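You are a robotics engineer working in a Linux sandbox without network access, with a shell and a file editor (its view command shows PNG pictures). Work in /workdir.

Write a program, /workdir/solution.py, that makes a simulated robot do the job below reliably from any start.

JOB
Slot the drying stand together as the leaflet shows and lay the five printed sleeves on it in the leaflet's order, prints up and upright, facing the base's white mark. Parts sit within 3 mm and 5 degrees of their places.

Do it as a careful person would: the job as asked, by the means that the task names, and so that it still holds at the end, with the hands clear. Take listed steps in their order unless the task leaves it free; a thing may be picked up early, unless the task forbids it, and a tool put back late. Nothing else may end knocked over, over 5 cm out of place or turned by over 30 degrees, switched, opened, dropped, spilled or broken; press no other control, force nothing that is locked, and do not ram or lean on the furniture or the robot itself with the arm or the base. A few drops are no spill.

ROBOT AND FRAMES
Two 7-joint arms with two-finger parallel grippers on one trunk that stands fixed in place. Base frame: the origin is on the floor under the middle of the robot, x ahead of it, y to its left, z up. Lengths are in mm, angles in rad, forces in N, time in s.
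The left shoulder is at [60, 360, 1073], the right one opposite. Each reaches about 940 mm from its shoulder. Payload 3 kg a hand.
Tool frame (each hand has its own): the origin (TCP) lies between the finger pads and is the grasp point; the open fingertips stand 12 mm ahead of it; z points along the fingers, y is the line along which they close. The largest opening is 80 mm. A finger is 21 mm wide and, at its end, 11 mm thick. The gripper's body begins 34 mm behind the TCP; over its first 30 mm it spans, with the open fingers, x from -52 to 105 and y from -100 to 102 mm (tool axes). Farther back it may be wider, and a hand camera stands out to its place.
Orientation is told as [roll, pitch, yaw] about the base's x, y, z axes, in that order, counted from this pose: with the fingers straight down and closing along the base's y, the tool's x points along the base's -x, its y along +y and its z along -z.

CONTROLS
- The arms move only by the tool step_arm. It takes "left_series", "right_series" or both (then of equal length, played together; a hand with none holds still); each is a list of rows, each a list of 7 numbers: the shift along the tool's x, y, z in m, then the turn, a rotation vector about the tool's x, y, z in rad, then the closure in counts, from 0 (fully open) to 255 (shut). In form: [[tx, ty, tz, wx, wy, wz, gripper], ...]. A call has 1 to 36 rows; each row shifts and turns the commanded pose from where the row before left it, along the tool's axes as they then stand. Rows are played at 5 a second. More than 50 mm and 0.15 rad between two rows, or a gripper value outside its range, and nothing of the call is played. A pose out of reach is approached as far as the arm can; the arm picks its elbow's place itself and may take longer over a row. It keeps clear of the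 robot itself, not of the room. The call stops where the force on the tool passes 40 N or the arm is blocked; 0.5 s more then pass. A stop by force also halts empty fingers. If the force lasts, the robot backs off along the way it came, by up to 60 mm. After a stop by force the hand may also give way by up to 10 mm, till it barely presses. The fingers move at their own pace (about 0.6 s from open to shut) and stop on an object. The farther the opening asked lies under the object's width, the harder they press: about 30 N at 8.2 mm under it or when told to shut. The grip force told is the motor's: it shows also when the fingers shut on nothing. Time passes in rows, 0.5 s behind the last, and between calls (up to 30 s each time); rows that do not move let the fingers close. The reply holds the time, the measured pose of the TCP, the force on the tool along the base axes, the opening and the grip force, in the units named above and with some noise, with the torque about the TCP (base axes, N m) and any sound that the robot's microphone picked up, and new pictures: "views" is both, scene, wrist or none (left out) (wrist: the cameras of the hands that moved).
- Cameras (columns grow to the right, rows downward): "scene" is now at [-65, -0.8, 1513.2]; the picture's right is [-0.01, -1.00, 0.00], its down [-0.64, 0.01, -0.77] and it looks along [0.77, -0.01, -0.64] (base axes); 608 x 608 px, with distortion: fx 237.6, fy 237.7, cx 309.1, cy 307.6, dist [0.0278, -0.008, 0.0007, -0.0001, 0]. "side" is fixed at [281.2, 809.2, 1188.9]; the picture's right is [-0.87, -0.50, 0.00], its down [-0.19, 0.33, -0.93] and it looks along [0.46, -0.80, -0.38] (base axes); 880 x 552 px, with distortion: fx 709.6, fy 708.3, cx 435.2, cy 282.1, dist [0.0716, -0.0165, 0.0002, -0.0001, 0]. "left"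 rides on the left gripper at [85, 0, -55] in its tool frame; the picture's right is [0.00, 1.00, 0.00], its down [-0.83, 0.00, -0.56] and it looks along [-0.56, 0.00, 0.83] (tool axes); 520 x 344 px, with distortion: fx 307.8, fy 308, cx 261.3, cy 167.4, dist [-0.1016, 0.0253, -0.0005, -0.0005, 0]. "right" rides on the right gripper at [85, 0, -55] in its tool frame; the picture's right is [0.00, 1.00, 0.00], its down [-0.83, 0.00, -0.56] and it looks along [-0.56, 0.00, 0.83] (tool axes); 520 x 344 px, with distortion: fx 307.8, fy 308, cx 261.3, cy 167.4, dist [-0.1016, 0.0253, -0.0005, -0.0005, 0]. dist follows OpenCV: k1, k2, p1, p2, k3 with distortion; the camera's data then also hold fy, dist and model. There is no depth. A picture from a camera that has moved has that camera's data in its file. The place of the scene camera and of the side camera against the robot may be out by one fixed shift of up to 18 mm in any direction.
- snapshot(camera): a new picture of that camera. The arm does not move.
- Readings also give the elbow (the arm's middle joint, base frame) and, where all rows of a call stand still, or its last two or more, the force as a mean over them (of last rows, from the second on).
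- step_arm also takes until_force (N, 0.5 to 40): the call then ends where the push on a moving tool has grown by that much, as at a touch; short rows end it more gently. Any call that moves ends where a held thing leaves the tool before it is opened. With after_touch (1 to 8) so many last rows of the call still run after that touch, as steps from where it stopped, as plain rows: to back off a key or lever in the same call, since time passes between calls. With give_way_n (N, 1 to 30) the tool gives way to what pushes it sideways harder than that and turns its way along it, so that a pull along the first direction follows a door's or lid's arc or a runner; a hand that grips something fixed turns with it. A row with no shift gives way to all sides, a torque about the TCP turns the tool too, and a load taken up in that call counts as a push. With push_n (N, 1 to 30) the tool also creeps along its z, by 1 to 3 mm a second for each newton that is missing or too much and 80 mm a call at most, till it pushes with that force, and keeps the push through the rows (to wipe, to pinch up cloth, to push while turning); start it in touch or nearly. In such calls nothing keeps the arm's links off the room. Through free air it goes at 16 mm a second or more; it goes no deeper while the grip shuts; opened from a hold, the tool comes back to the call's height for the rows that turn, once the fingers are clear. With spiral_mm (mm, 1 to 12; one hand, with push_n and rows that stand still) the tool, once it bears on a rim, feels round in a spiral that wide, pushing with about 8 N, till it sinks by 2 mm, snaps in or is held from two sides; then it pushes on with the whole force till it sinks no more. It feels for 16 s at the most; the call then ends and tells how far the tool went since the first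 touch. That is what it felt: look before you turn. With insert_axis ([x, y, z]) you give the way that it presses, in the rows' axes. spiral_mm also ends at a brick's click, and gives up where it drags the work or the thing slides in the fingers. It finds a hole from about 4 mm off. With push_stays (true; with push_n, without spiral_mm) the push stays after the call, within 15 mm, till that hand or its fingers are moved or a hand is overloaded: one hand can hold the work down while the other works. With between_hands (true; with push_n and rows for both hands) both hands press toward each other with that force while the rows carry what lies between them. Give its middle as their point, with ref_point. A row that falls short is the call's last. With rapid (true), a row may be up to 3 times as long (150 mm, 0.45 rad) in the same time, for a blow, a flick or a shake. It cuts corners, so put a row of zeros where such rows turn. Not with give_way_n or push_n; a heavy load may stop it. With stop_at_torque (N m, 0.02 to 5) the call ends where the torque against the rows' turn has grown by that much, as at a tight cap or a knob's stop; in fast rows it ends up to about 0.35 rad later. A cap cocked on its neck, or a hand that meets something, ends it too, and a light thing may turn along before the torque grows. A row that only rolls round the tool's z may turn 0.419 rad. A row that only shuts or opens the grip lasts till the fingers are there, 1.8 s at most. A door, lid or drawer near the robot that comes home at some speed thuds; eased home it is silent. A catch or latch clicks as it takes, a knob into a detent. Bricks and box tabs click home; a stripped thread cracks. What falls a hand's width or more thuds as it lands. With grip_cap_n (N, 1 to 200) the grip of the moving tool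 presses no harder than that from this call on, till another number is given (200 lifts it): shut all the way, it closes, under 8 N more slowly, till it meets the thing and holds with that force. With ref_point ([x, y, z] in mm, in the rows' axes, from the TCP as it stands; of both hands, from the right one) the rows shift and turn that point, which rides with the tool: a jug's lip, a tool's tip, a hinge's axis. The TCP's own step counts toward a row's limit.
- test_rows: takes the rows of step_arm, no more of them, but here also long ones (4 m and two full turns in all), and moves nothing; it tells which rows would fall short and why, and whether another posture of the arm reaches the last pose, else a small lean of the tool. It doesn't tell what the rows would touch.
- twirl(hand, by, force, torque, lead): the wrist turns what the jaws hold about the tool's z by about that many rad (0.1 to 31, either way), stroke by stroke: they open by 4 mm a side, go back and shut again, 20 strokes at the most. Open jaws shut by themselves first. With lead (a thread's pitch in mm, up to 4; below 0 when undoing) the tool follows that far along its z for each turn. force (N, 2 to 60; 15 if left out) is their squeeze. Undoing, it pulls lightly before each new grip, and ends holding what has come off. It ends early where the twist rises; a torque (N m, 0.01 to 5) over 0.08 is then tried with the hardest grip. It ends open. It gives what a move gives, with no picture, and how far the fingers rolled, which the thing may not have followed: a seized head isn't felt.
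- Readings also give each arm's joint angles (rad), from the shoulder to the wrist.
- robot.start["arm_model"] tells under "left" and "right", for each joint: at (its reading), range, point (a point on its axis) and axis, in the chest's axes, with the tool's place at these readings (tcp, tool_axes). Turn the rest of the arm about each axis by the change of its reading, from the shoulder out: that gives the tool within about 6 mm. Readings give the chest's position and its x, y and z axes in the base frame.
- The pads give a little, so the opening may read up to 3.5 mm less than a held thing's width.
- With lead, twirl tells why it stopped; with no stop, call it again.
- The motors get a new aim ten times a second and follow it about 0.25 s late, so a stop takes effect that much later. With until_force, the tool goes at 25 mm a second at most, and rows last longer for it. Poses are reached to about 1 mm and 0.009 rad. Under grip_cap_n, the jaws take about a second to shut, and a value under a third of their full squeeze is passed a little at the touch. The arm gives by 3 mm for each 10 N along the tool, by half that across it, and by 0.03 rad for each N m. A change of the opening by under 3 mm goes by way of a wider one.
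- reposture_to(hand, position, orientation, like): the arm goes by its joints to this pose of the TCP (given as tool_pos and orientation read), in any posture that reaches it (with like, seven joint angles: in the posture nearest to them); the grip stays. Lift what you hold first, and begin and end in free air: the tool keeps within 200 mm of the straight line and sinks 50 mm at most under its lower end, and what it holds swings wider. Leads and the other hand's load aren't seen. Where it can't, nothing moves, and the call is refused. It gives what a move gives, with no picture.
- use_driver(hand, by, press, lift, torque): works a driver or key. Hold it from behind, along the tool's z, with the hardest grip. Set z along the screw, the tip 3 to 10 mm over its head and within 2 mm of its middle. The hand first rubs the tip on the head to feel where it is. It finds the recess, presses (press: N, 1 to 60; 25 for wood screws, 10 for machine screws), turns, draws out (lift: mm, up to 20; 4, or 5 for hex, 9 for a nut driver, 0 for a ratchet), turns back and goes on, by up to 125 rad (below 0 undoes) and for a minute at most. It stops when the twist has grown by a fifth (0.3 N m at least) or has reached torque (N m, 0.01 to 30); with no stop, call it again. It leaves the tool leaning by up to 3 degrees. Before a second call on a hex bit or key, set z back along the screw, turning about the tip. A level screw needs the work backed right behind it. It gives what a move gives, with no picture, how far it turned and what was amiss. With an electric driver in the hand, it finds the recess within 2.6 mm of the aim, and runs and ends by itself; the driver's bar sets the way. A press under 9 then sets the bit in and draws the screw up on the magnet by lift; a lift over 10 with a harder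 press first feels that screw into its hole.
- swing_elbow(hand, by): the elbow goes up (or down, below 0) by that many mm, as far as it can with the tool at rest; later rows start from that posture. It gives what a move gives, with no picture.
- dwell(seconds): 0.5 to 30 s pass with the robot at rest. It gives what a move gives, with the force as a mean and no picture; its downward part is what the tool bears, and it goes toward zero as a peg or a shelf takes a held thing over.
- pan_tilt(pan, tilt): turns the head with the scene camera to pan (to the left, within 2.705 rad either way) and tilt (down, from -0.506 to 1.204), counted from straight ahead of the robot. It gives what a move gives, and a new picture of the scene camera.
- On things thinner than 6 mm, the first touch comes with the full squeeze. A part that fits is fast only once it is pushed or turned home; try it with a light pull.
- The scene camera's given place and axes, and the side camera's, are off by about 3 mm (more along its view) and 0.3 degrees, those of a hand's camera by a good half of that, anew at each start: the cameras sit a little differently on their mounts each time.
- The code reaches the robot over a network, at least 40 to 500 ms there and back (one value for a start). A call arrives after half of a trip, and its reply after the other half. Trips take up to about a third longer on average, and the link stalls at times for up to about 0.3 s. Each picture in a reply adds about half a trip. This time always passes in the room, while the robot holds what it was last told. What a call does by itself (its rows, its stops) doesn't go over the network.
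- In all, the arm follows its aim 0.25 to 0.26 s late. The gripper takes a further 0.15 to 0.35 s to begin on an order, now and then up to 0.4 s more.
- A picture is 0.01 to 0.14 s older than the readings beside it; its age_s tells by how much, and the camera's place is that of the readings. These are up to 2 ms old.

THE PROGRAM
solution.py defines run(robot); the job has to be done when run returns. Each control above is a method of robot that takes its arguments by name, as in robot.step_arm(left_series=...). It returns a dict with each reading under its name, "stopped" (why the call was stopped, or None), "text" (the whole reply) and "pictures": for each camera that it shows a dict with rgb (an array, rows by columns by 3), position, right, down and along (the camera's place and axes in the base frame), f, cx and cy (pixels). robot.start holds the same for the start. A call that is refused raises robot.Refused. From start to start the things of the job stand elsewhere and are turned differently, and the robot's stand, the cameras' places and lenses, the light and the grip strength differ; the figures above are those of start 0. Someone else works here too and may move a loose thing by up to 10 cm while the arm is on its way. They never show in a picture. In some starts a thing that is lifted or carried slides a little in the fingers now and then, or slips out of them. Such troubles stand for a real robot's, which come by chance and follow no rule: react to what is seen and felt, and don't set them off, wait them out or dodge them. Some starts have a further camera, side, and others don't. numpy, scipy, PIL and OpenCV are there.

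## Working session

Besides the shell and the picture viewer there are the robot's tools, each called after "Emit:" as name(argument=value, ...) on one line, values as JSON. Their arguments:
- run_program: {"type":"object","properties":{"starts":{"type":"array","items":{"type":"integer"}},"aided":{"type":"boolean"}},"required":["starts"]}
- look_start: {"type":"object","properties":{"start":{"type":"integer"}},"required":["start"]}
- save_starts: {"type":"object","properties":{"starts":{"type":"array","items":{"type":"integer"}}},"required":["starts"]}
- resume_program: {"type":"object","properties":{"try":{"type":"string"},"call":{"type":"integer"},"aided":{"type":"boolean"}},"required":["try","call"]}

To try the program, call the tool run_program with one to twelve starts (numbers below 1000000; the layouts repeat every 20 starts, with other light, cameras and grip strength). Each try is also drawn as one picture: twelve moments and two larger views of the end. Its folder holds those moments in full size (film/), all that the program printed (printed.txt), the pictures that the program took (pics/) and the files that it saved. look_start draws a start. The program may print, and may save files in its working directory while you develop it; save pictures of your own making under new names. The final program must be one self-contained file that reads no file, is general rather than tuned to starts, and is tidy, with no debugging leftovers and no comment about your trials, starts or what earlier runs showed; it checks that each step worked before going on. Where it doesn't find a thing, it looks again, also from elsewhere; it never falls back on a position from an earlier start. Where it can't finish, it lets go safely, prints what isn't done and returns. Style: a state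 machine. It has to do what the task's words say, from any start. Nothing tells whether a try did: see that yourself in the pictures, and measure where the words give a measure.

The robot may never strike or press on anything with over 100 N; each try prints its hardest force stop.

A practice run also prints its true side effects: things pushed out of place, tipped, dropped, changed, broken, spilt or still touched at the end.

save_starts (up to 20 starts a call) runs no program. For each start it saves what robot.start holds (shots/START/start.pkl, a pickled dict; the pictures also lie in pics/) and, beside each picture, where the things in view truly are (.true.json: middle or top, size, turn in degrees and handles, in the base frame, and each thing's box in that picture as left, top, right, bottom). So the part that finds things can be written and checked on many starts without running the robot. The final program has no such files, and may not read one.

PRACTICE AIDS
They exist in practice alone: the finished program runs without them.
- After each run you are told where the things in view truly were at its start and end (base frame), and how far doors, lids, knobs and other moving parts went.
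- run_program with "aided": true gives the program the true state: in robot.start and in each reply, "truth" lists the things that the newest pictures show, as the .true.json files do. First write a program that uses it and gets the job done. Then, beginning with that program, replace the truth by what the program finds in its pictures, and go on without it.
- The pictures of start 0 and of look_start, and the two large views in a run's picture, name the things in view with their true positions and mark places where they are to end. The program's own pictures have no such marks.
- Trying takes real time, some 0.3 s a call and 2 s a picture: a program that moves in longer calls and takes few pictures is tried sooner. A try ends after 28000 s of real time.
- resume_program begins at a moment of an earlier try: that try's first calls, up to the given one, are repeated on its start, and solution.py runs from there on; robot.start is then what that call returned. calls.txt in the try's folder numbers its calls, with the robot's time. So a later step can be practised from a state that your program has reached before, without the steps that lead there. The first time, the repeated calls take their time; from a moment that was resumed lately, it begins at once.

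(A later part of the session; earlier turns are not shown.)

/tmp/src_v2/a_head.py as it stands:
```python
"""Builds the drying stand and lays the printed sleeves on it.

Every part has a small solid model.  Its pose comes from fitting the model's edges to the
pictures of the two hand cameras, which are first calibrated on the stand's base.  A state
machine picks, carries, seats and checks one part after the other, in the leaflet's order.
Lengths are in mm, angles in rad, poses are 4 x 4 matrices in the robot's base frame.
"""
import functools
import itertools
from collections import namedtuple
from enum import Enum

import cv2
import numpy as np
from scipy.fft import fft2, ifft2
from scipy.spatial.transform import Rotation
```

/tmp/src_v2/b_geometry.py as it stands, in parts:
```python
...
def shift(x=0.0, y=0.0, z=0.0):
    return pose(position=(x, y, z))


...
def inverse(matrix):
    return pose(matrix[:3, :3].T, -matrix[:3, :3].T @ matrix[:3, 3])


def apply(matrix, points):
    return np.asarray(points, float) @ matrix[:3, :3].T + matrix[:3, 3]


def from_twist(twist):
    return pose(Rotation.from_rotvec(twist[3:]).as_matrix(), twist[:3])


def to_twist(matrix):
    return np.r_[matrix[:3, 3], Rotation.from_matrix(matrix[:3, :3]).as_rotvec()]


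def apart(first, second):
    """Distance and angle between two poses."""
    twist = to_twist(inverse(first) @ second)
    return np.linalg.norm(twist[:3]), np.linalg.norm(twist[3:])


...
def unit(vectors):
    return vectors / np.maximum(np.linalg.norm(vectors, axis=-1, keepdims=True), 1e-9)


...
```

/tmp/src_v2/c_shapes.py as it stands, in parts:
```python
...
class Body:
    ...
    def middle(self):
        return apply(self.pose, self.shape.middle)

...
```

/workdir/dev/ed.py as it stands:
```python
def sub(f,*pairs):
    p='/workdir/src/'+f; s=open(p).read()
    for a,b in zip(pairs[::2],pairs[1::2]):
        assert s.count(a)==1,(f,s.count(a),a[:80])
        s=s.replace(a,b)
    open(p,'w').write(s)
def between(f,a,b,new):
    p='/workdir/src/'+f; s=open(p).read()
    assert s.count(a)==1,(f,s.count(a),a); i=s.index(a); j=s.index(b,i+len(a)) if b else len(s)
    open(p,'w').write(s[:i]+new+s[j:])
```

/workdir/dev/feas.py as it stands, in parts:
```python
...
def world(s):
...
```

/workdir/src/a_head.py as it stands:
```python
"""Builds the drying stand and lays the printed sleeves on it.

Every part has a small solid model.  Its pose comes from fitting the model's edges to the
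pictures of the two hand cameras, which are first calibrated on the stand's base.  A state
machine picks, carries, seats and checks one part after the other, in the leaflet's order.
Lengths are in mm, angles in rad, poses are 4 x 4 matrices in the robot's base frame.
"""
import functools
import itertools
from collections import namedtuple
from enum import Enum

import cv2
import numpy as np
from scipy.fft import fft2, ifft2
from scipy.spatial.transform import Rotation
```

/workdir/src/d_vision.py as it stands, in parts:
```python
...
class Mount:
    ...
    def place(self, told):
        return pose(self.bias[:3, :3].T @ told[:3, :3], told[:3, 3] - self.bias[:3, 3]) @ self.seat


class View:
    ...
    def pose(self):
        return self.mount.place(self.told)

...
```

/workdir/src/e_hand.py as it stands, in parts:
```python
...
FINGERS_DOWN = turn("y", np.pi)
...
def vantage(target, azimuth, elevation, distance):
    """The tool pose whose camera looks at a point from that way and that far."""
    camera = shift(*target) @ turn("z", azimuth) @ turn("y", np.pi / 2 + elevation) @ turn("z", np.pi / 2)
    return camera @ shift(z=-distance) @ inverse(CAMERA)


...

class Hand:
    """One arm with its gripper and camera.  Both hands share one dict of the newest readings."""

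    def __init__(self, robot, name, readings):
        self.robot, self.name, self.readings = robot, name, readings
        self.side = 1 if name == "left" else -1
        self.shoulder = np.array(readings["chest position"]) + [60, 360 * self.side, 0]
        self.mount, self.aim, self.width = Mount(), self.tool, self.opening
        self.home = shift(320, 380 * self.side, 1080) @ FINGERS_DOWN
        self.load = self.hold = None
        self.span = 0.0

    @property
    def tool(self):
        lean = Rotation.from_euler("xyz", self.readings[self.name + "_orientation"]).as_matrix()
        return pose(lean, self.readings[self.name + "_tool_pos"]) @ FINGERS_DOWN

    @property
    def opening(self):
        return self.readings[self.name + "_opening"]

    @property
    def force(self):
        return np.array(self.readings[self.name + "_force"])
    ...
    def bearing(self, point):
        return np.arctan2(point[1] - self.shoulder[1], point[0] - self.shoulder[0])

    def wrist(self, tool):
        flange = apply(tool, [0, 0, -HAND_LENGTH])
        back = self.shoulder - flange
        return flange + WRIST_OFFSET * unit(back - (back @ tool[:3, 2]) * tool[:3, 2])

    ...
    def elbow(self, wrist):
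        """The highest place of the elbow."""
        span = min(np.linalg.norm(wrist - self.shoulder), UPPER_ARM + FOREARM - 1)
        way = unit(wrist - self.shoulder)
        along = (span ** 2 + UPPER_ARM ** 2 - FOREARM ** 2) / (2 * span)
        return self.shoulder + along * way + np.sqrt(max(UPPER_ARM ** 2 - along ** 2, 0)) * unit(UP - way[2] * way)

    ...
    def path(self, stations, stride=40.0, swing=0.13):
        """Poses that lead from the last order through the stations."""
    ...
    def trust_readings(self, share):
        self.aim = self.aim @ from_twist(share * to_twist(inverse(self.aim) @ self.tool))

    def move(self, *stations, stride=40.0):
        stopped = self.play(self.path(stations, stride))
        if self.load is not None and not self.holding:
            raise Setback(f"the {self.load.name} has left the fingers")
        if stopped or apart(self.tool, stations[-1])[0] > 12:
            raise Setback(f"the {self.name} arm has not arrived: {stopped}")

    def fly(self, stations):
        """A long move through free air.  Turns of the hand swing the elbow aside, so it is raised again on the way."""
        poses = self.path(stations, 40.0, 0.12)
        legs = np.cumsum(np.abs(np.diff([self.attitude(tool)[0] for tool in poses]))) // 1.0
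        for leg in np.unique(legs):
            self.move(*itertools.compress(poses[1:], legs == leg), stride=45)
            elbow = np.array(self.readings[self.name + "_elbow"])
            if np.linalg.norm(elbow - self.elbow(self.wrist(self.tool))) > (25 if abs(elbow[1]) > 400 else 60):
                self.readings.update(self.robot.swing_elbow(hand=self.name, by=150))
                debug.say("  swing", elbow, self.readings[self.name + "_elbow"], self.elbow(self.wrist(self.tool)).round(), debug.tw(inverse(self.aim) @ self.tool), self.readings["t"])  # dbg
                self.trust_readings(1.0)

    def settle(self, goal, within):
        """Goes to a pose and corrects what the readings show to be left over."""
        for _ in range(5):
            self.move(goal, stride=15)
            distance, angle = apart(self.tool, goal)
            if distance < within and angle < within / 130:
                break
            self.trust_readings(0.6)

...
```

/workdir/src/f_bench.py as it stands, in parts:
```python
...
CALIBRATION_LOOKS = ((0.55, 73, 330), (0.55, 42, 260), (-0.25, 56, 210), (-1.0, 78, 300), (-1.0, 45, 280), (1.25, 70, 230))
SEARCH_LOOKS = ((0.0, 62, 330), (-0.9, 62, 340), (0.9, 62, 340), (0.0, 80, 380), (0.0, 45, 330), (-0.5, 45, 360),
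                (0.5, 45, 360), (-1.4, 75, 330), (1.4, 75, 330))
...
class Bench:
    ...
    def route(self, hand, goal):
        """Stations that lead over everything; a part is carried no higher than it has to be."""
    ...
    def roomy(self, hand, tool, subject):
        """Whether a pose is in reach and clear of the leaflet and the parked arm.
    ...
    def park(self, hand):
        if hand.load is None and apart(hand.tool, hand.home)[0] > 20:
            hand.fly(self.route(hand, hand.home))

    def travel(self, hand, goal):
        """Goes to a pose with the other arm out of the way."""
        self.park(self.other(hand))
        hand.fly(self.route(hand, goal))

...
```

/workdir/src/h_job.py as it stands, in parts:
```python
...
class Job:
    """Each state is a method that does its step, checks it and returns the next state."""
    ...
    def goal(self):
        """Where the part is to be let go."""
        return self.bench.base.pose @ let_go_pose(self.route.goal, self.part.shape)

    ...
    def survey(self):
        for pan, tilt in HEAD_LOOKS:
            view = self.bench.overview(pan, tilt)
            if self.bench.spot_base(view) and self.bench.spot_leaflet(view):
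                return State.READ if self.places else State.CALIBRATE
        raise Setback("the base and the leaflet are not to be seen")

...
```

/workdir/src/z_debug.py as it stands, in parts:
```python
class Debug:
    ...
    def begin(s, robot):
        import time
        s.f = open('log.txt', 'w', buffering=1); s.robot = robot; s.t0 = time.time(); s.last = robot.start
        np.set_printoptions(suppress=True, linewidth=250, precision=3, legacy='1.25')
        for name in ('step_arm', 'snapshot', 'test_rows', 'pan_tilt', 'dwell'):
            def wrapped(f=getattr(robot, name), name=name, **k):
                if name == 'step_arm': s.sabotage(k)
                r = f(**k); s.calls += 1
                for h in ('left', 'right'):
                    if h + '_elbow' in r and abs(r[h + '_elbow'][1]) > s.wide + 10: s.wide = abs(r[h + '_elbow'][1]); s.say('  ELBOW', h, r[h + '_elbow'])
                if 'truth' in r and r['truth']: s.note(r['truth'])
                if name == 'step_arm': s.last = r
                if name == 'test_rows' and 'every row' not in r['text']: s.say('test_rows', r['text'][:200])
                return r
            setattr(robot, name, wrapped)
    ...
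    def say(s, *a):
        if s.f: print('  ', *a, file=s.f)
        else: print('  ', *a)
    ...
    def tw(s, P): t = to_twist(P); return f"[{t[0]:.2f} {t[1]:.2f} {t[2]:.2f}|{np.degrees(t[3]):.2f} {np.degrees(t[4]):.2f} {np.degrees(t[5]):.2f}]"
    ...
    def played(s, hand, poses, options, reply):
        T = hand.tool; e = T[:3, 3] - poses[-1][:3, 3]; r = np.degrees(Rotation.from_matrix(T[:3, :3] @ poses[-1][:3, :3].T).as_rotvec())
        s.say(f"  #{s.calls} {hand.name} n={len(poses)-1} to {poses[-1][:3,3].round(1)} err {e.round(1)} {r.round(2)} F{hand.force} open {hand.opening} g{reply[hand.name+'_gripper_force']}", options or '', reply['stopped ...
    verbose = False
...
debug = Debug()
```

```bash
cd /workdir; cp -r src /tmp/src_v3; python3 - <<'E'
import sys; sys.path.insert(0,'dev')
from ed import *
sub('e_hand.py','''class Hand:
    """One arm with its gripper and camera.  Both hands share one dict of the newest readings."""

    def __init__(self, robot, name, readings):
        self.robot, self.name, self.readings = robot, name, readings
''','''class Linkage:
    """An arm's joints."""

    def __init__(self, model, chest):
        self.joints = list(zip(model["at"], np.array(model["point"]) + chest, np.array(model["axis"])))
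        self.tool = pose(np.transpose(model["tool_axes"]), np.add(model["tcp"], chest))

    def chain(self, angles):
        """The tool's pose at these joint angles, and each joint's axis and place."""
        link, axes, points = np.eye(4), [], []
        for angle, (at, point, axis) in zip(angles, self.joints):
            axes.append(link[:3, :3] @ axis)
            points.append(apply(link, point))
            link = link @ shift(*point) @ from_twist(np.r_[0, 0, 0, (angle - at) * axis]) @ shift(*-point)
        return link @ self.tool, np.array(axes), np.array(points)

    def follow(self, angles, goal, free=np.ones(7)):
        """The angles at a nearby pose, and the elbow's place.  The arm turns its joints as little as it can."""
        for _ in range(3):
            tool, axes, points = self.chain(angles)
            rates = np.vstack([np.cross(axes, tool[:3, 3] - points).T, axes.T]) * free
            miss = np.r_[goal[:3, 3] - tool[:3, 3], to_twist(goal @ inverse(tool))[3:]]
            angles = angles + np.linalg.pinv(rates) @ miss
        return angles, points[3]

    def upright(self, angles, goal):
        """The posture at the same pose that has the elbow straight above the line from shoulder to wrist."""
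        for _ in range(6):
            angles = angles + angles[2] / (6 - _) * np.array([np.cos(angles[1]), 0, -1, 0, 0, 0, 0])
            angles = self.follow(angles, goal, np.array([1, 1, 0, 1, 1, 1, 1]))[0]
        return angles


class Hand:
    """One arm with its gripper and camera.  Both hands share one dict of the newest readings."""

    def __init__(self, robot, name, readings):
        self.robot, self.name, self.readings = robot, name, readings
        self.linkage = Linkage(readings["arm_model"][name], readings["chest position"])
''')
E
cat > /tmp/el.py <<'E'
import sys; sys.path.insert(0,'dev')
from feas import *
HOME=eval(sys.argv[1]); TH=eval(sys.argv[2])
tot=[]
for s in (10,12,5,0,18,1,7):
    job,b=world(s); h=b.hands[1]; h.home=shift(HOME[0],-HOME[1],HOME[2])@FINGERS_DOWN
    q=np.array(h.readings['right_joint angles']); goals=[h.home]
    t=b.base.pose[:3,3]
    def looks(t,L): return [T for T in (vantage(t,h.bearing(t)+h.side*a,np.radians(e),d) for a,e,d in L) if b.roomy(h,T,t)]
    goals+=looks(t,CALIBRATION_LOOKS)+[h.home]
    t=np.mean([p.middle for p in b.loose if p.middle[1]<b.base.middle[1]],0)
    goals+=looks(t,SEARCH_LOOKS[:3])+[h.home]
    for az in (30,60,90,120,150):
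        T=vantage(b.base.middle+[0,0,60],np.radians(az),np.radians(40),300)
        if b.roomy(h,T,b.base.middle): goals+=[T,h.home]
    n=0; worst=0; mq=0
    for g in goals:
        for p in h.path(b.route(h,g),40,.12)[1:]:
            q2,e=h.linkage.follow(q,p); ideal=h.elbow(h.wrist(p))
            out=-e[1]-max(-ideal[1],360)
            if out>TH[0] or np.linalg.norm(e-ideal)>TH[1]:
                u=h.linkage.upright(q,h.aim); n+=1; mq=max(mq,np.abs(u-q).max())
                dev=apart(h.linkage.chain((u+q)/2)[0],h.aim)
                if len(sys.argv)>3: print('   trim',h.aim[:3,3].round(),e.round(),ideal.round(),h.linkage.chain(u)[2][3].round(),q.round(2),u.round(2),np.round(dev,2))
                q2,e=h.linkage.follow(u,p)
            q=q2; h.aim=p; worst=max(worst,-e[1])
    print(s,len(goals),'trims',n,'worst',round(worst),round(mq,2))
E
python3 /tmp/el.py "(320,380,1080)" "(35,120)" v | head -40; python3 /tmp/el.py "(320,380,1080)" "(35,120)"; python3 /tmp/el.py "(400,380,1060)" "(35,120)"; python3 /tmp/el.py "(350,350,1000)" "(35,120)"
```

```text
   trim [ 353. -314. 1061.] [-133. -414. 1331.] [-136. -369. 1334.] [-107. -386. 1353.] [ 0.26 -0.8  -0.1   2.79 -0.07  1.18  0.28] [ 0.15 -0.8  -0.    2.79  0.01  1.18  0.21] [0.29 0.  ]
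   trim [ 394. -305. 1055.] [ -89. -418. 1358.] [ -95. -374. 1360.] [ -58. -379. 1377.] [ 0.31 -0.63 -0.14  2.7  -0.08  1.1   0.41] [ 0.16 -0.63 -0.    2.7   0.01  1.1   0.33] [0.55 0.  ]
   trim [ 320. -380. 1080.] [-142. -399. 1327.] [-144. -363. 1328.] [-158. -343. 1315.] [ 0.08 -1.   -0.14  2.84 -0.12  1.29  0.04] [-0.08 -0.99 -0.    2.84 -0.    1.29 -0.08] [0.67 0.  ]
10 20 trims 3 worst 411 0.16
   trim [ 367. -316. 1078.] [-130. -410. 1334.] [-133. -368. 1336.] [-102. -383. 1355.] [ 0.25 -0.78 -0.09  2.74 -0.07  1.18  0.21] [ 0.14 -0.78  0.    2.74  0.    1.18  0.14] [0.28 0.  ]
   trim [ 336. -346. 1070.] [-160. -397. 1312.] [-158. -343. 1315.] [-137. -370. 1334.] [ 0.15 -0.91 -0.1   2.82 -0.08  1.24  0.15] [ 0.05 -0.9   0.    2.82  0.    1.23  0.08] [0.3 0. ]
   trim [ 341. -348. 1069.] [-159. -403. 1311.] [-158. -343. 1315.] [-132. -368. 1337.] [ 0.16 -0.89 -0.11  2.82 -0.09  1.22  0.19] [ 0.04 -0.88 -0.    2.82  0.    1.22  0.11] [0.41 0.  ]
12 20 trims 3 worst 408 0.12
   trim [ 370. -320. 1064.] [-128. -410. 1336.] [-131. -367. 1338.] [ -97. -380. 1359.] [ 0.24 -0.77 -0.11  2.77 -0.08  1.14  0.2 ] [ 0.13 -0.76  0.    2.77 -0.    1.13  0.13] [0.35 0.  ]
   trim [ 331. -345. 1069.] [-160. -396. 1312.] [-158. -343. 1315.] [-142. -372. 1330.] [ 0.15 -0.92 -0.09  2.84 -0.07  1.25  0.15] [ 0.06 -0.92 -0.    2.84  0.    1.24  0.09] [0.25 0.  ]
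   trim [ 320. -380. 1080.] [-150. -401. 1320.] [-151. -362. 1322.] [-158. -343. 1315.] [ 0.08 -1.   -0.14  2.84 -0.12  1.29  0.04] [-0.08 -0.99  0.    2.84 -0.    1.29 -0.08] [0.7 0. ]
5 22 trims 3 worst 421 0.16
   trim [ 487. -290. 1044.] [   5. -406. 1391.] [  -0. -367. 1394.] [  28. -365. 1398.] [ 0.44 -0.37 -0.29  2.54 -0.07  0.87 -0.53] [ 0.14 -0.36  0.    2.54  0.07  0.87 -0.63] [1.68 0.  ]
0 18 trims 1 worst 400 0.3
   trim [ 355. -316. 1058.] [-131. -412. 1332.] [-135. -368. 1335.] [-104. -383. 1354.] [ 0.24 -0.79 -0.1   2.79 -0.06  1.17  0.28] [ 0.14 -0.79  0.    2.79  0.01  1.17  0.22] [0.28 0.  ]
   trim [ 412. -322. 1048.] [ -77. -408. 1365.] [ -81. -367. 1368.] [ -38. -370. 1384.] [ 0.25 -0.57 -0.15  2.67 -0.07  1.07  0.45] [ 0.1  -0.56 -0.    2.67  0.02  1.07  0.38] [0.54 0.  ]
   trim [ 351. -326. 1063.] [-144. -402. 1324.] [-146. -365. 1326.] [-129. -382. 1339.] [ 0.22 -0.88 -0.1   2.85 -0.08  1.13  0.01] [ 0.11 -0.88 -0.    2.85  0.    1.13 -0.06] [0.3 0. ]
   trim [ 448. -250. 1039.] [ -15. -414. 1386.] [ -24. -378. 1388.] [  -1. -376. 1393.] [ 0.48 -0.46 -0.23  2.64 -0.06  0.86 -0.53] [ 0.26 -0.45  0.    2.64  0.08  0.86 -0.63] [1.16 0.  ]
18 22 trims 4 worst 413 0.23
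   trim [ 342. -309. 1054.] [-138. -409. 1328.] [-141. -371. 1330.] [-115. -391. 1347.] [ 0.24 -0.83 -0.06  2.82 -0.04  1.19  0.29] [ 0.17 -0.83  0.    2.82  0.01  1.19  0.25] [0.12 0.  ]
   trim [ 342. -332. 1056.] [-141. -408. 1326.] [-143. -363. 1329.] [-123. -377. 1343.] [ 0.19 -0.86 -0.09  2.83 -0.07  1.19  0.35] [ 0.09 -0.85  0.    2.83  0.01  1.19  0.28] [0.27 0.  ]
   trim [ 320. -380. 1080.] [-153. -395. 1318.] [-153. -358. 1320.] [-158. -344. 1315.] [ 0.07 -1.   -0.12  2.84 -0.11  1.29  0.03] [-0.08 -0.99  0.    2.84 -0.    1.29 -0.08] [0.56 0.  ]
1 22 trims 3 worst 426 0.14
   trim [ 406. -344. 1043.] [ -72. -401. 1369.] [ -73. -362. 1371.] [ -43. -364. 1383.] [ 0.2  -0.58 -0.16  2.69 -0.07  1.07  0.51] [ 0.04 -0.58  0.    2.69  0.02  1.07  0.43] [0.64 0.  ]
   trim [ 438. -262. 1020.] [ -32. -415. 1382.] [ -40. -379. 1383.] [ -14. -378. 1391.] [ 0.44 -0.5  -0.21  2.75 -0.06  0.74 -0.32] [ 0.24 -0.49  0.    2.75  0.09  0.74 -0.43] [0.97 0.  ]
   trim [ 488. -279. 1028.] [  21. -401. 1395.] [  16. -365. 1397.] [  37. -364. 1399.] [ 0.45 -0.34 -0.3   2.56  0.01  0.82 -0.88] [ 0.16 -0.33  0.    2.56  0.15  0.82 -0.99] [1.6 0. ]
7 22 trims 3 worst 410 0.3
10 20 trims 3 worst 411 0.16
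12 20 trims 3 worst 408 0.12
5 22 trims 3 worst 421 0.16
0 18 trims 1 worst 400 0.3
18 22 trims 4 worst 413 0.23
1 22 trims 3 worst 426 0.14
7 22 trims 3 worst 410 0.3
10 20 trims 2 worst 402 0.18
12 20 trims 2 worst 398 0.2
5 22 trims 2 worst 403 0.16
0 18 trims 0 worst 391 0
18 22 trims 2 worst 405 0.22
1 22 trims 1 worst 402 0.24
7 22 trims 2 worst 397 0.29
10 20 trims 2 worst 403 0.14
12 20 trims 2 worst 411 0.16
5 22 trims 2 worst 415 0.16
0 18 trims 0 worst 394 0
18 22 trims 3 worst 408 0.16
1 22 trims 1 worst 408 0.24
7 22 trims 2 worst 401 0.38
```

```bash
cd /workdir; python3 - <<'E'
import sys; sys.path.insert(0,'dev')
from ed import *
between('e_hand.py','    def upright(self, angles, goal):','class Hand:','''    def swivel(self, angles, goal, twist):
        """The same for a posture with the upper arm at a given twist.  With none, the elbow is at its highest."""
        for step in np.diff(np.linspace(angles[2], twist, 6)):
            angles = angles + step * np.array([-np.cos(angles[1]), 0, 1, 0, 0, 0, 0])
            angles, elbow = self.follow(angles, goal, np.array([1, 1, 0, 1, 1, 1, 1]))
        return angles, elbow


''')
between('e_hand.py','    def fly(self, stations):','    def settle(','''    def elbow_room(self, elbow, tool):
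        """How much farther the elbow may stray outward, where the room is unknown, or aside from its highest place."""
        wrist = self.wrist(tool)
        outward = max(395, self.side * wrist[1]) - self.side * elbow[1]
        return min(outward, 130 - np.linalg.norm(elbow - self.elbow(wrist)))

    def fly(self, stations):
        """A long move through free air.  The elbow drifts as the hand turns, and is put back before it strays."""
        poses, angles, leg = self.path(stations, 40.0, 0.12), self.angles, []
        for last, tool in zip(poses, poses[1:]):
            angles, elbow = self.linkage.follow(angles, tool)
            leg.append(tool)
            if self.elbow_room(elbow, tool) < 0 and abs(unit(tool[:3, 3] - last[:3, 3])[2]) < 0.95:
                postures = [self.linkage.swivel(angles, tool, -self.side * twist) for twist in (0, 0.1, 0.2, 0.3)]
                better, place = max(postures, key=lambda posture: self.elbow_room(posture[1], tool))
                if np.linalg.norm(place - elbow) > 25:
                    self.move(*leg, stride=45)
                    self.reposture(better)
                    debug.say("  swing", elbow.round(), place.round(), self.readings[self.name + "_elbow"], (better - self.angles).round(2), debug.tw(inverse(tool) @ self.tool), self.readings["t"], self.readings["text"][:100])  # dbg
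                    angles, leg = self.angles, []
        if leg:
            self.move(*leg, stride=45)

    def reposture(self, angles):
        with contextlib.suppress(self.robot.Refused):
            self.readings.update(self.robot.reposture_to(
                hand=self.name, position=self.readings[self.name + "_tool_pos"],
                orientation=self.readings[self.name + "_orientation"], like=angles.tolist()))
        self.trust_readings(1.0)

''')
sub('e_hand.py','''    @property
    def force(self):
        return np.array(self.readings[self.name + "_force"])
''','''    @property
    def angles(self):
        return np.array(self.readings[self.name + "_joint angles"])
''')
sub('a_head.py','import functools\n','import contextlib\nimport functools\n')
sub('z_debug.py','F{hand.force}','F{reply[hand.name+\'_force\']}',"'pan_tilt', 'dwell'):","'pan_tilt', 'dwell', 'reposture_to'):")
E
grep -n "\.force" src/*.py; cat > dev/x1.py <<'E'
def run(robot):
    debug.begin(robot); job=Job(robot); debug.job=job; debug.now=None; b=job.bench
    job.survey()
    h=b.hands[1]; t=b.base.pose[:3,3]
    for L in (CALIBRATION_LOOKS,):
        for a,e,d in L:
            T=vantage(t,h.bearing(t)+h.side*a,np.radians(e),d)
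            if b.roomy(h,T,t): b.travel(h,T); b.park(h)
    for az in (0,30,60,90,120,150):
        T=vantage(b.base.middle+[0,0,60],np.radians(az),np.radians(40),300)
        if b.roomy(h,T,b.base.middle): b.travel(h,T); b.park(h)
E
python3 dev/exp.py dev/x1.py
```

```text
(no output)
```

Emit:
run_program(starts=[30])

```text
start 30: the program ran to its end; ended at 91 s after 25 calls; force stops 0; side effects: none; picture: runs/016_start30/film.png
truly, at the start (base frame, mm): stand base middle [595.0, 147.0, 753.0], turned -92.0 degrees; cross bearer middle [603.0, 422.0, 772.0], turned -1.0 degrees; cross bearer middle [602.0, 386.0, 772.0], turned -1.0 degrees; cross bearer middle [602.0, 350.0, 772.0], turned -1.0 degrees; toothed rail middle [604.0, 494.0, 776.0], turned -1.0 degrees; side guard middle [605.0, 566.0, 776.0], turned -1.0 degrees; toothed rail middle [603.0, 458.0, 776.0], turned -1.0 degrees; side guard middle [605.0, 530.0, 776.0], turned -1.0 degrees; orange printed sleeve middle [702.0, -182.0, 759.0], turned -95.0 degrees; green printed sleeve middle [499.0, -162.0, 759.0], turned -95.0 degrees; purple printed sleeve middle [769.0, -188.0, 759.0], turned -95.0 degrees; red printed sleeve middle [634.0, -175.0, 759.0], turned -95.0 degrees; blue printed sleeve middle [566.0, -169.0, 759.0], turned -95.0 degrees; slat board middle [603.0, 458.0, 749.0], turned -91.0 degrees; sleeve board middle [634.0, -175.0, 749.0], turned -95.0 degrees
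truly, at the end (base frame, mm): stand base middle [595.0, 147.0, 753.0], turned -92.0 degrees; cross bearer middle [603.0, 422.0, 772.0], turned -1.0 degrees; cross bearer middle [602.0, 386.0, 772.0], turned -1.0 degrees; cross bearer middle [602.0, 350.0, 772.0], turned -1.0 degrees; toothed rail middle [604.0, 494.0, 776.0], turned -1.0 degrees; side guard middle [605.0, 566.0, 776.0], turned -1.0 degrees; toothed rail middle [603.0, 458.0, 776.0], turned -1.0 degrees; side guard middle [605.0, 530.0, 776.0], turned -1.0 degrees; orange printed sleeve middle [702.0, -182.0, 759.0], turned -95.0 degrees; green printed sleeve middle [499.0, -162.0, 759.0], turned -95.0 degrees; purple printed sleeve middle [769.0, -188.0, 759.0], turned -95.0 degrees; red printed sleeve middle [634.0, -175.0, 759.0], turned -95.0 degrees; blue printed sleeve middle [566.0, -169.0, 759.0], turned -95.0 degrees; slat board middle [603.0, 458.0, 749.0], turned -91.0 degrees
```

```bash
cd /workdir; cut -c1-260 runs/016_start30/log.txt; cat runs/016_start30/calls.txt | tr '\n' ';'
```

```text
     #1 left n=5 to [ 320.  380. 1080.] err [ 1.4  1.3 -1.1] [-0.  0. -0.] F[0.4, -1.1, 0.5] open 79.6 g0.0    
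     #2 right n=9 to [ 320. -380. 1080.] err [ 0.7 -0.7 -0.7] [ 0.4  -0.11  0.11] F[0.7, 0.2, 0.8] open 80.1 g0.2    
     best_fit base 2 [('(601.6,158.7,767.1|-91.7,0.0)', 0.88), ('(602.2,179.7,767.1|-91.1,0.0)', 0.7)]
     best_fit leaflet 10 [('(926.0,144.7,884.5|-88.3,62.0)', 0.75), ('(953.5,143.6,877.3|-90.7,62.0)', 0.69), ('(937.8,283.7,874.1|-89.1,62.0)', 0.44)]
     #4 right n=15 to [ 570.6  151.9 1004.9] err [-1.1  0.4 -3.7] [-0.28 -0.02 -0.19] F[0.0, 1.2, -0.3] open 80.1 g0.1    
     #5 right n=15 to [ 320. -380. 1080.] err [0.3 0.6 2.7] [-0.17  0.11  0.  ] F[-0.4, -0.1, -0.3] open 80.1 g0.1    
     #6 right n=16 to [506.2 137.9 907.8] err [0.7 1.  1.3] [0.2  0.38 0.02] F[-0.1, -0.4, 0.5] open 80.1 g0.1    
     #7 right n=16 to [ 320. -380. 1080.] err [-2.1 -1.6 -1. ] [ 0.12 -0.69  0.12] F[0.0, 0.9, 0.9] open 80.1 g0.1    
     #8 right n=17 to [584.3 130.9 885.8] err [ 1.7 -1.8 -2.8] [-0.55  0.35 -0.05] F[-1.2, -0.6, -0.4] open 80.1 g0.1    
     #9 right n=17 to [ 320. -380. 1080.] err [-3.7  0.4 -1.4] [ 0.57 -0.12 -0.29] F[0.2, 0.4, 0.2] open 80.1 g0.1    
     #10 right n=17 to [621.5  56.4 926.9] err [ 0.9 -2.4 -7.5] [-0.32  0.34  0.03] F[0.0, -0.4, 0.8] open 80.1 g0.0    
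     #11 right n=18 to [ 320. -380. 1080.] err [ 3.5 -0.5  2.2] [ 0.23 -0.52  0.12] F[0.3, -1.0, -0.1] open 80.1 g0.1    
     #12 right n=17 to [592.9 163.3 909. ] err [-4.  -1.6 -4.6] [-0.23  0.39  0.05] F[0.1, 0.3, -0.5] open 80.1 g0.0    
     #13 right n=17 to [ 320. -380. 1080.] err [ 2.   3.  -2.3] [ 0.17 -0.29 -0.06] F[0.4, 0.3, 0.8] open 80.1 g0.1    
     #14 right n=4 to [ 361.1 -234.2 1050.7] err [-2.1 -3.5  0.3] [-0.24  0.51 -0.09] F[0.0, -0.7, -0.5] open 80.1 g0.0    
     swing [-121. -299. 1338.] [-106. -353. 1354.] [-105.6, -351.9, 1352.1] [ 0.01  0.01  0.    0.    0.   -0.02  0.01] [2.02 -3.64 -0.54|0.36 0.51 0.07] 52.0 t: 52.0
left_tool_pos: [321.1, 381.2, 1078.9]
left_orientation: [0.0, 0.0, 0.0]
left_force: [0.6, 0.
     #16 right n=11 to [468.5 158.7 976.6] err [-2.1  0.9 -0.4] [ 0.22  0.04 -0.05] F[0.6, 0.3, -0.2] open 80.1 g0.0    
     #17 right n=15 to [ 320. -380. 1080.] err [ 3.5 -1.8 -2.7] [ 0.4 -0.4  0.4] F[-0.9, -0.3, -0.8] open 80.1 g0.1    
     #18 right n=13 to [486.3  92.1 976.6] err [-4.1  1.2  1.4] [-0.79  0.38 -0.23] F[-0.2, 0.1, -0.3] open 80.1 g0.1    
     #19 right n=13 to [ 320. -380. 1080.] err [ 4.4 -3.8 -4.3] [0.34 0.   0.11] F[-0.8, 1.2, -0.2] open 80.1 g0.0    
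     #20 right n=13 to [535.   43.4 976.6] err [ 1.  -1.1 -2.9] [-0.13  0.08 -0.18] F[-0.5, 0.1, 0.4] open 80.1 g0.0    
     #21 right n=13 to [ 320. -380. 1080.] err [2.8 1.3 1.7] [ 0.11 -0.17  0.11] F[1.2, -0.8, -0.2] open 80.1 g0.0    
     #22 right n=16 to [601.6  25.6 976.6] err [ 3.2  2.4 -1. ] [-0.04  0.28 -0.03] F[-0.1, -0.9, 0.3] open 80.1 g0.1    
     #23 right n=16 to [ 320. -380. 1080.] err [-3.6 -0.5 -2.2] [ 0.   -0.29  0.11] F[0.8, 0.1, -0.3] open 80.1 g0.0    
     #24 right n=20 to [668.1  43.4 976.6] err [-1.5 -3.9  1.6] [-0.02  0.18 -0.26] F[0.0, -0.8, -0.6] open 80.1 g0.0    
     #25 right n=20 to [ 320. -380. 1080.] err [2.1 0.3 0.6] [ 0.23 -0.17  0.17] F[-0.4, 0.6, -0.3] open 80.1 g0.0    
1 2.4 s step_arm;2 4.8 s step_arm;3 5.9 s pan_tilt;4 11.5 s step_arm;5 16.0 s step_arm;6 19.9 s step_arm;7 23.7 s step_arm;8 27.8 s step_arm;9 31.9 s step_arm;10 36.1 s step_arm;11 40.3 s step_arm;12 44.5 s step_arm;13 48.6 s step_arm;14 50.0 s step_arm;15 52.0 s reposture_to;16 55.0 s step_arm;17 58.6 s step_arm;18 61.9 s step_arm;19 65.3 s step_arm;20 68.8 s step_arm;21 72.8 s step_arm;22 76.7 s step_arm;23 80.5 s step_arm;24 85.9 s step_arm;25 90.6 s step_arm;
```

```bash
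cd /workdir; grep -n -A14 "^DRAW" runs/015_start20/log.txt | cut -c1-220 | grep -v best_fit | head -40; ls runs/015_start23/*seek*; grep -v "     #" runs/015_start23/log.txt | tail -60 | cut -c1-200 | head -40
```

```text
275:DRAW rail call=150 t=290.3 wall=376
276-   draw 20 right bearer (730.8,-9.9,755.5|-3.7,0.0) [ 0.   0.  37.5]
277-     #151 left n=9 to [ 466.7  222.5 1014.4] err [-1.2 -0.7 -1.6] [-0.06  0.12  0.02] F[-0.5  0.9 -0.4] open 79.7 g0.1    
278-     #152 left n=6 to [ 320.  380. 1080.] err [-1.7  0.1  2.8] [ 0.11 -0.11  0.  ] F[-0.4 -0.4 -0.4] open 79.7 g0.0    
279-     #153 right n=13 to [730.8  -9.9 873. ] err [0.9 0.2 0.6] [ 0.11 -0.01  0.07] F[ 0.  -0.9  1. ] open 15.4 g0.0    
280-     #154 right n=1 to [731.7  -9.7 873.6] err [-0.2  0.2 -1. ] [-0.11  0.01  0.  ] F[-0.2 -0.6  0.1] open 15.4 g0.1    
282-   stand (730.7,-9.9,767.0|-3.6,0.0) 0.7
283-     #155 right n=4 to [730.7  -9.9 819. ] err [0.6 1.8 0.3] [ 0.    0.   -0.01] F[-0.8 -0.4 -0.5] open 15.4 g0.1    
284-     #156 right n=1 to [730.7  -9.9 819. ] err [-0.  -0.8 -0.3] [ 0.    0.   -0.01] F[ 0.4 -0.1  1.3] open 15.4 g0.1    
285-     #157 right n=9 to [730.7  -9.9 793. ] err [-1.1 -1.6 -0.6] [ 0.    0.   -0.01] F[ 0.1 -0.5 -0.7] open 15.4 g0.0 {'until_force': 5}   
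286-     #158 right n=3 to [730.3 -10.6 792.7] err [-1.2  0.3 -0.2] [ 0.17 -0.01 -0.01] F[ 0.3  1.1 -0.3] open 8.5 g26.0    
287-     NEW 159 stand base [716.0, -12.0, 753.0] -4.0 0
288-     NEW 159 cross bearer [722.0, 88.0, 779.0] -4.0 0
289-     NEW 159 cross bearer [715.0, -12.0, 782.0] -4.0 1
--
411:DRAW guard call=217 t=411.2 wall=526
412-   draw 70 left bearer (717.1,-11.7,755.7|-3.8,0.0) [ 0.   0.  37.5]
413-     #218 right n=10 to [ 320. -380. 1080.] err [-2.1 -0.2 -0.9] [ 0.11 -0.   -0.17] F[-0.4  1.   0.1] open 79.9 g0.0    
414-     #219 left n=8 to [659.8  -7.3 927.7] err [ 0.3 -1.3  1.5] [0.02 0.2  0.5 ] F[ 1.  -0.1 -0.8] open 15.4 g0.0    
415-     #220 left n=8 to [717.1 -11.7 873.2] err [ 0.4  0.6 -0.8] [ 0.    0.   -0.64] F[-0.6  0.4  0.2] open 15.4 g0.1    
416-     #221 left n=1 to [717.5 -11.1 872.4] err [ 0.   0.1 -0.2] [-0.01 -0.11 -0.  ] F[ 0.2 -0.6 -0.8] open 15.4 g0.0    
418-   stand (716.9,-11.7,767.2|-3.8,0.0) 0.89
419-     #222 left n=4 to [716.9 -11.7 819.2] err [-0.6 -0.9 -0.5] [0.   0.   0.32] F[-0.7 -0.3  0.2] open 15.4 g0.0    
420-     #223 left n=1 to [716.9 -11.7 819.2] err [0.4 0.3 0.8] [ 0.    0.   -0.19] F[-0.5 -0.3  0.7] open 15.4 g0.1    
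421-     #224 left n=9 to [716.9 -11.7 793.2] err [ 1.2 -0.9  1.7] [ 0.    0.   -0.19] F[-0.2 -0.6  0.6] open 15.4 g0.1 {'until_force': 5}   
422-     #225 left n=3 to [717.4 -12.1 794. ] err [ 0.7 -0.1  0.9] [ 0.    0.   -0.11] F[-0.2  1.9  0.4] open 8.4 g26.6    
423-     NEW 226 stand base [649.0, -10.0, 752.0] -3.0 1
424-     NEW 226 cross bearer [654.0, 90.0, 778.0] -3.0 1
425-     NEW 226 cross bearer [648.0, -10.0, 778.0] -3.0 1
--
495:DRAW blue call=260 t=495.3 wall=612
496-   draw -90.0 right bearer (648.8,-10.4,755.7|-2.8,0.0) [ 0.   0.  37.5]
497-     #261 left n=10 to [ 522.4  220.1 1013.2] err [-0.6  1.7 -1.7] [-0.04 -0.33  0.28] F[-0.1 -0.1  0.5] open 79.7 g0.2    
498-     #262 left n=7 to [ 320.  380. 1080.] err [ 1.2 -0.3  2.3] [-0.   -0.29 -0.11] F[-0.2  0.3 -0.7] open 79.7 g0.1    
499-     #263 right n=13 to [648.8 -10.4 873.2] err [ 0.1 -0.8  0.2] [-0.01 -0.11  0.26] F[0.6 0.  1. ] open 15.2 g0.1    
500-     #264 right n=1 to [648.9 -11.2 873.4] err [-0.1 -0.3 -0.3] [-0.  0. -0.] F[ 0.  -0.3  0.6] open 15.2 g0.1    
502-   stand (648.5,-10.2,767.2|-2.9,0.0) 0.56
503-     #265 right n=4 to [648.5 -10.2 819.2] err [-1.3 -0.  -1. ] [-0.   -0.06 -0.05] F[ 0.3 -0.5  0.9] open 15.2 g0.1    
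504-     #266 right n=1 to [648.5 -10.2 819.2] err [ 0.8 -0.2 -0.1] [-0.01 -0.11  0.06] F[-0.1  0.4  0.9] open 15.2 g0.1    
505-     #267 right n=9 to [648.5 -10.2 793.2] err [ 0.9 -0.8  0.3] [-0.01 -0.11  0.06] F[ 0.4 -0.5 -0.6] open 15.2 g0.1 {'until_force': 5}   
runs/015_start23/d0237_seek.jpg
runs/015_start23/d0237_seek.pkl
runs/015_start23/d0252_seek.jpg
runs/015_start23/d0252_seek.pkl
   test_rows right hand would fall short: row 3, 4, 5, 6, 7, 8, 9, 10, 11, 12, 13, 14, 15 (row 3: the arm would meet the other arm; short by 17.0 mm and 0.489 rad; no clear posture reaches the last po
   test_rows right hand would fall short: row 3, 4, 5, 6, 7, 8, 9, 10, 11 (row 3: the arm would meet the other arm; short by 17.0 mm and 0.489 rad; no clear posture reaches the last pose from here)
   test_rows right hand would fall short: row 3, 4, 5, 6, 7, 8, 9, 10, 11, 12, 13, 14, 15 (row 3: the arm would meet the other arm; short by 10.0 mm and 0.349 rad; no clear posture reaches the last po
   test_rows right hand would fall short: row 3, 4, 5, 6, 7, 8, 9, 10, 11 (row 3: the arm would meet the other arm; short by 10.0 mm and 0.349 rad; no clear posture reaches the last pose from here)
   test_rows right hand would fall short: row 1, 2, 3, 4, 5, 6, 7, 8 (row 1: the arm would meet the other arm; short by 8.0 mm and 0.105 rad; no clear posture reaches the last pose from here)
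   test_rows right hand would fall short: row 1, 2, 3, 4, 5, 6, 7, 8, 9, 10, 11 (row 1: the arm would meet the other arm; short by 8.0 mm and 0.105 rad; no clear posture reaches the last pose from her
   SETBACK the guard cannot be taken to its place
RECOVER guard call=381 t=613.7 wall=953
CARRY guard call=385 t=624.0 wall=961
ALIGN guard call=388 t=627.8 wall=967
     best_fit guard 11 [('(598.5,-29.1,920.2|4.9,45.0)', 0.92), ('(598.5,-29.1,920.2|4.9,45.0)', 0.92), ('(598.5,-29.1,920.2|4.9,45.0)', 0.91)]
     best_fit guard 5 [('(598.5,-29.1,920.2|4.9,45.0)', 0.91), ('(594.7,-29.4,919.9|4.9,45.0)', 0.6), ('(588.5,-30.0,919.4|4.9,45.0)', 0.56)]
   held guard moved [-0.04 -0.37 0.06|0.08 -0.07 0.06] 0.91 [[0.95, 237.31], [0.96, 53.2]]
   truth held side guard [598.0, -49.0, 940.0] 5.0 45 mine [598.5 -48.9 940. ] (598.5,-29.1,920.2|4.9,45.0)
PLAN guard call=390 t=629.5 wall=972
   test_rows right hand would fall short: row 1, 2, 3, 4, 5, 6, 7, 8 (row 1: the arm would meet the other arm; short by 26.0 mm and 0.244 rad; no clear posture reaches the last pose from here)
   test_rows right hand would fall short: row 1, 2, 3, 4, 5, 6, 7, 8, 9, 10, 11 (row 1: the arm would meet the other arm; short by 26.0 mm and 0.244 rad; no clear posture reaches the last pose from he
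   test_rows right hand would fall short: row 1, 2, 3, 4, 5, 6, 7, 8 (row 1: the arm would meet the other arm; short by 17.0 mm and 0.175 rad; no clear posture reaches the last pose from here)
   test_rows right hand would fall short: row 1, 2, 3, 4, 5, 6, 7, 8, 9, 10, 11 (row 1: the arm would meet the other arm; short by 17.0 mm and 0.175 rad; no clear posture reaches the last pose from he
   test_rows right hand would fall short: row 1, 2, 3, 4, 5, 6, 7, 8 (row 1: the arm would meet the other arm; short by 19.0 mm and 0.192 rad; no clear posture reaches the last pose from here)
   test_rows right hand would fall short: row 1, 2, 3, 4, 5, 6, 7, 8, 9, 10, 11 (row 1: the arm would meet the other arm; short by 19.0 mm and 0.192 rad; no clear posture reaches the last pose from he
   test_rows right hand would fall short: row 3, 4, 5, 6, 7, 8, 9, 10, 11, 12, 13, 14, 15 (row 3: the arm would meet the other arm; short by 10.0 mm and 0.332 rad; no clear posture reaches the last po
   test_rows right hand would fall short: row 3, 4, 5, 6, 7, 8, 9, 10, 11 (row 3: the arm would meet the other arm; short by 10.0 mm and 0.332 rad; no clear posture reaches the last pose from here)
   SETBACK the guard cannot be taken to its place
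RECOVER guard call=398 t=629.5 wall=997
CARRY guard call=402 t=639.8 wall=1004
ALIGN guard call=406 t=645.0 wall=1010
     best_fit guard 11 [('(598.9,-30.3,921.3|5.1,44.8)', 0.84), ('(598.9,-30.3,921.3|5.1,44.8)', 0.84), ('(593.8,-30.7,920.9|5.1,44.9)', 0.62)]
     best_fit guard 5 [('(598.8,-30.3,921.3|5.2,44.8)', 0.85), ('(594.8,-30.6,921.0|5.2,44.8)', 0.63), ('(603.1,-29.8,921.7|5.2,44.9)', 0.61)]
   held guard moved [0.21 0.65 -0.13|-0.10 0.33 0.09] 0.85 [[0.87, 116.62], [0.97, 53.2]]
   truth held side guard [599.0, -50.0, 941.0] 5.0 45 mine [599.  -50.  941.2] (598.8,-30.3,921.3|5.2,44.8)
PLAN guard call=408 t=646.8 wall=1015
   test_rows right hand would fall short: row 3, 4, 5, 6, 7, 8, 9, 10, 11, 12, 13, 14 (row 3: the arm would meet the other arm; short by 17.0 mm and 0.384 rad; no clear posture reaches the last pose f
   test_rows right hand would fall short: row 3, 4, 5, 6, 7, 8, 9, 10 (row 3: the arm would meet the other arm; short by 17.0 mm and 0.384 rad; no clear posture reaches the last pose from here)
   test_rows right hand would fall short: row 3, 4, 5, 6, 7, 8, 9, 10, 11, 12, 13, 14 (row 3: the arm would meet the other arm; short by 16.0 mm and 0.349 rad; no clear posture reaches the last pose f
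   test_rows right hand would fall short: row 3, 4, 5, 6, 7, 8, 9, 10 (row 3: the arm would meet the other arm; short by 16.0 mm and 0.349 rad; no clear posture reaches the last pose from here)
   test_rows right hand would fall short: row 3, 4, 5, 6, 7, 8, 9, 10, 11, 12, 13, 14 (row 3: the arm would meet the other arm; short by 15.0 mm and 0.367 rad; no clear posture reaches the last pose f
   test_rows right hand would fall short: row 3, 4, 5, 6, 7, 8, 9, 10 (row 3: the arm would meet the other arm; short by 15.0 mm and 0.367 rad; no clear posture reaches the last pose from here)
   test_rows right hand would fall short: row 3, 4, 5, 6, 7, 8, 9, 10, 11, 12, 13, 14 (row 3: the arm would meet the other arm; short by 13.0 mm and 0.332 rad; no clear posture reaches the last pose f
   test_rows right hand would fall short: row 3, 4, 5, 6, 7, 8, 9, 10 (row 3: the arm would meet the other arm; short by 13.0 mm and 0.332 rad; no clear posture reaches the last pose from here)
```

View /workdir/runs/015_start23/d0237_seek.jpg

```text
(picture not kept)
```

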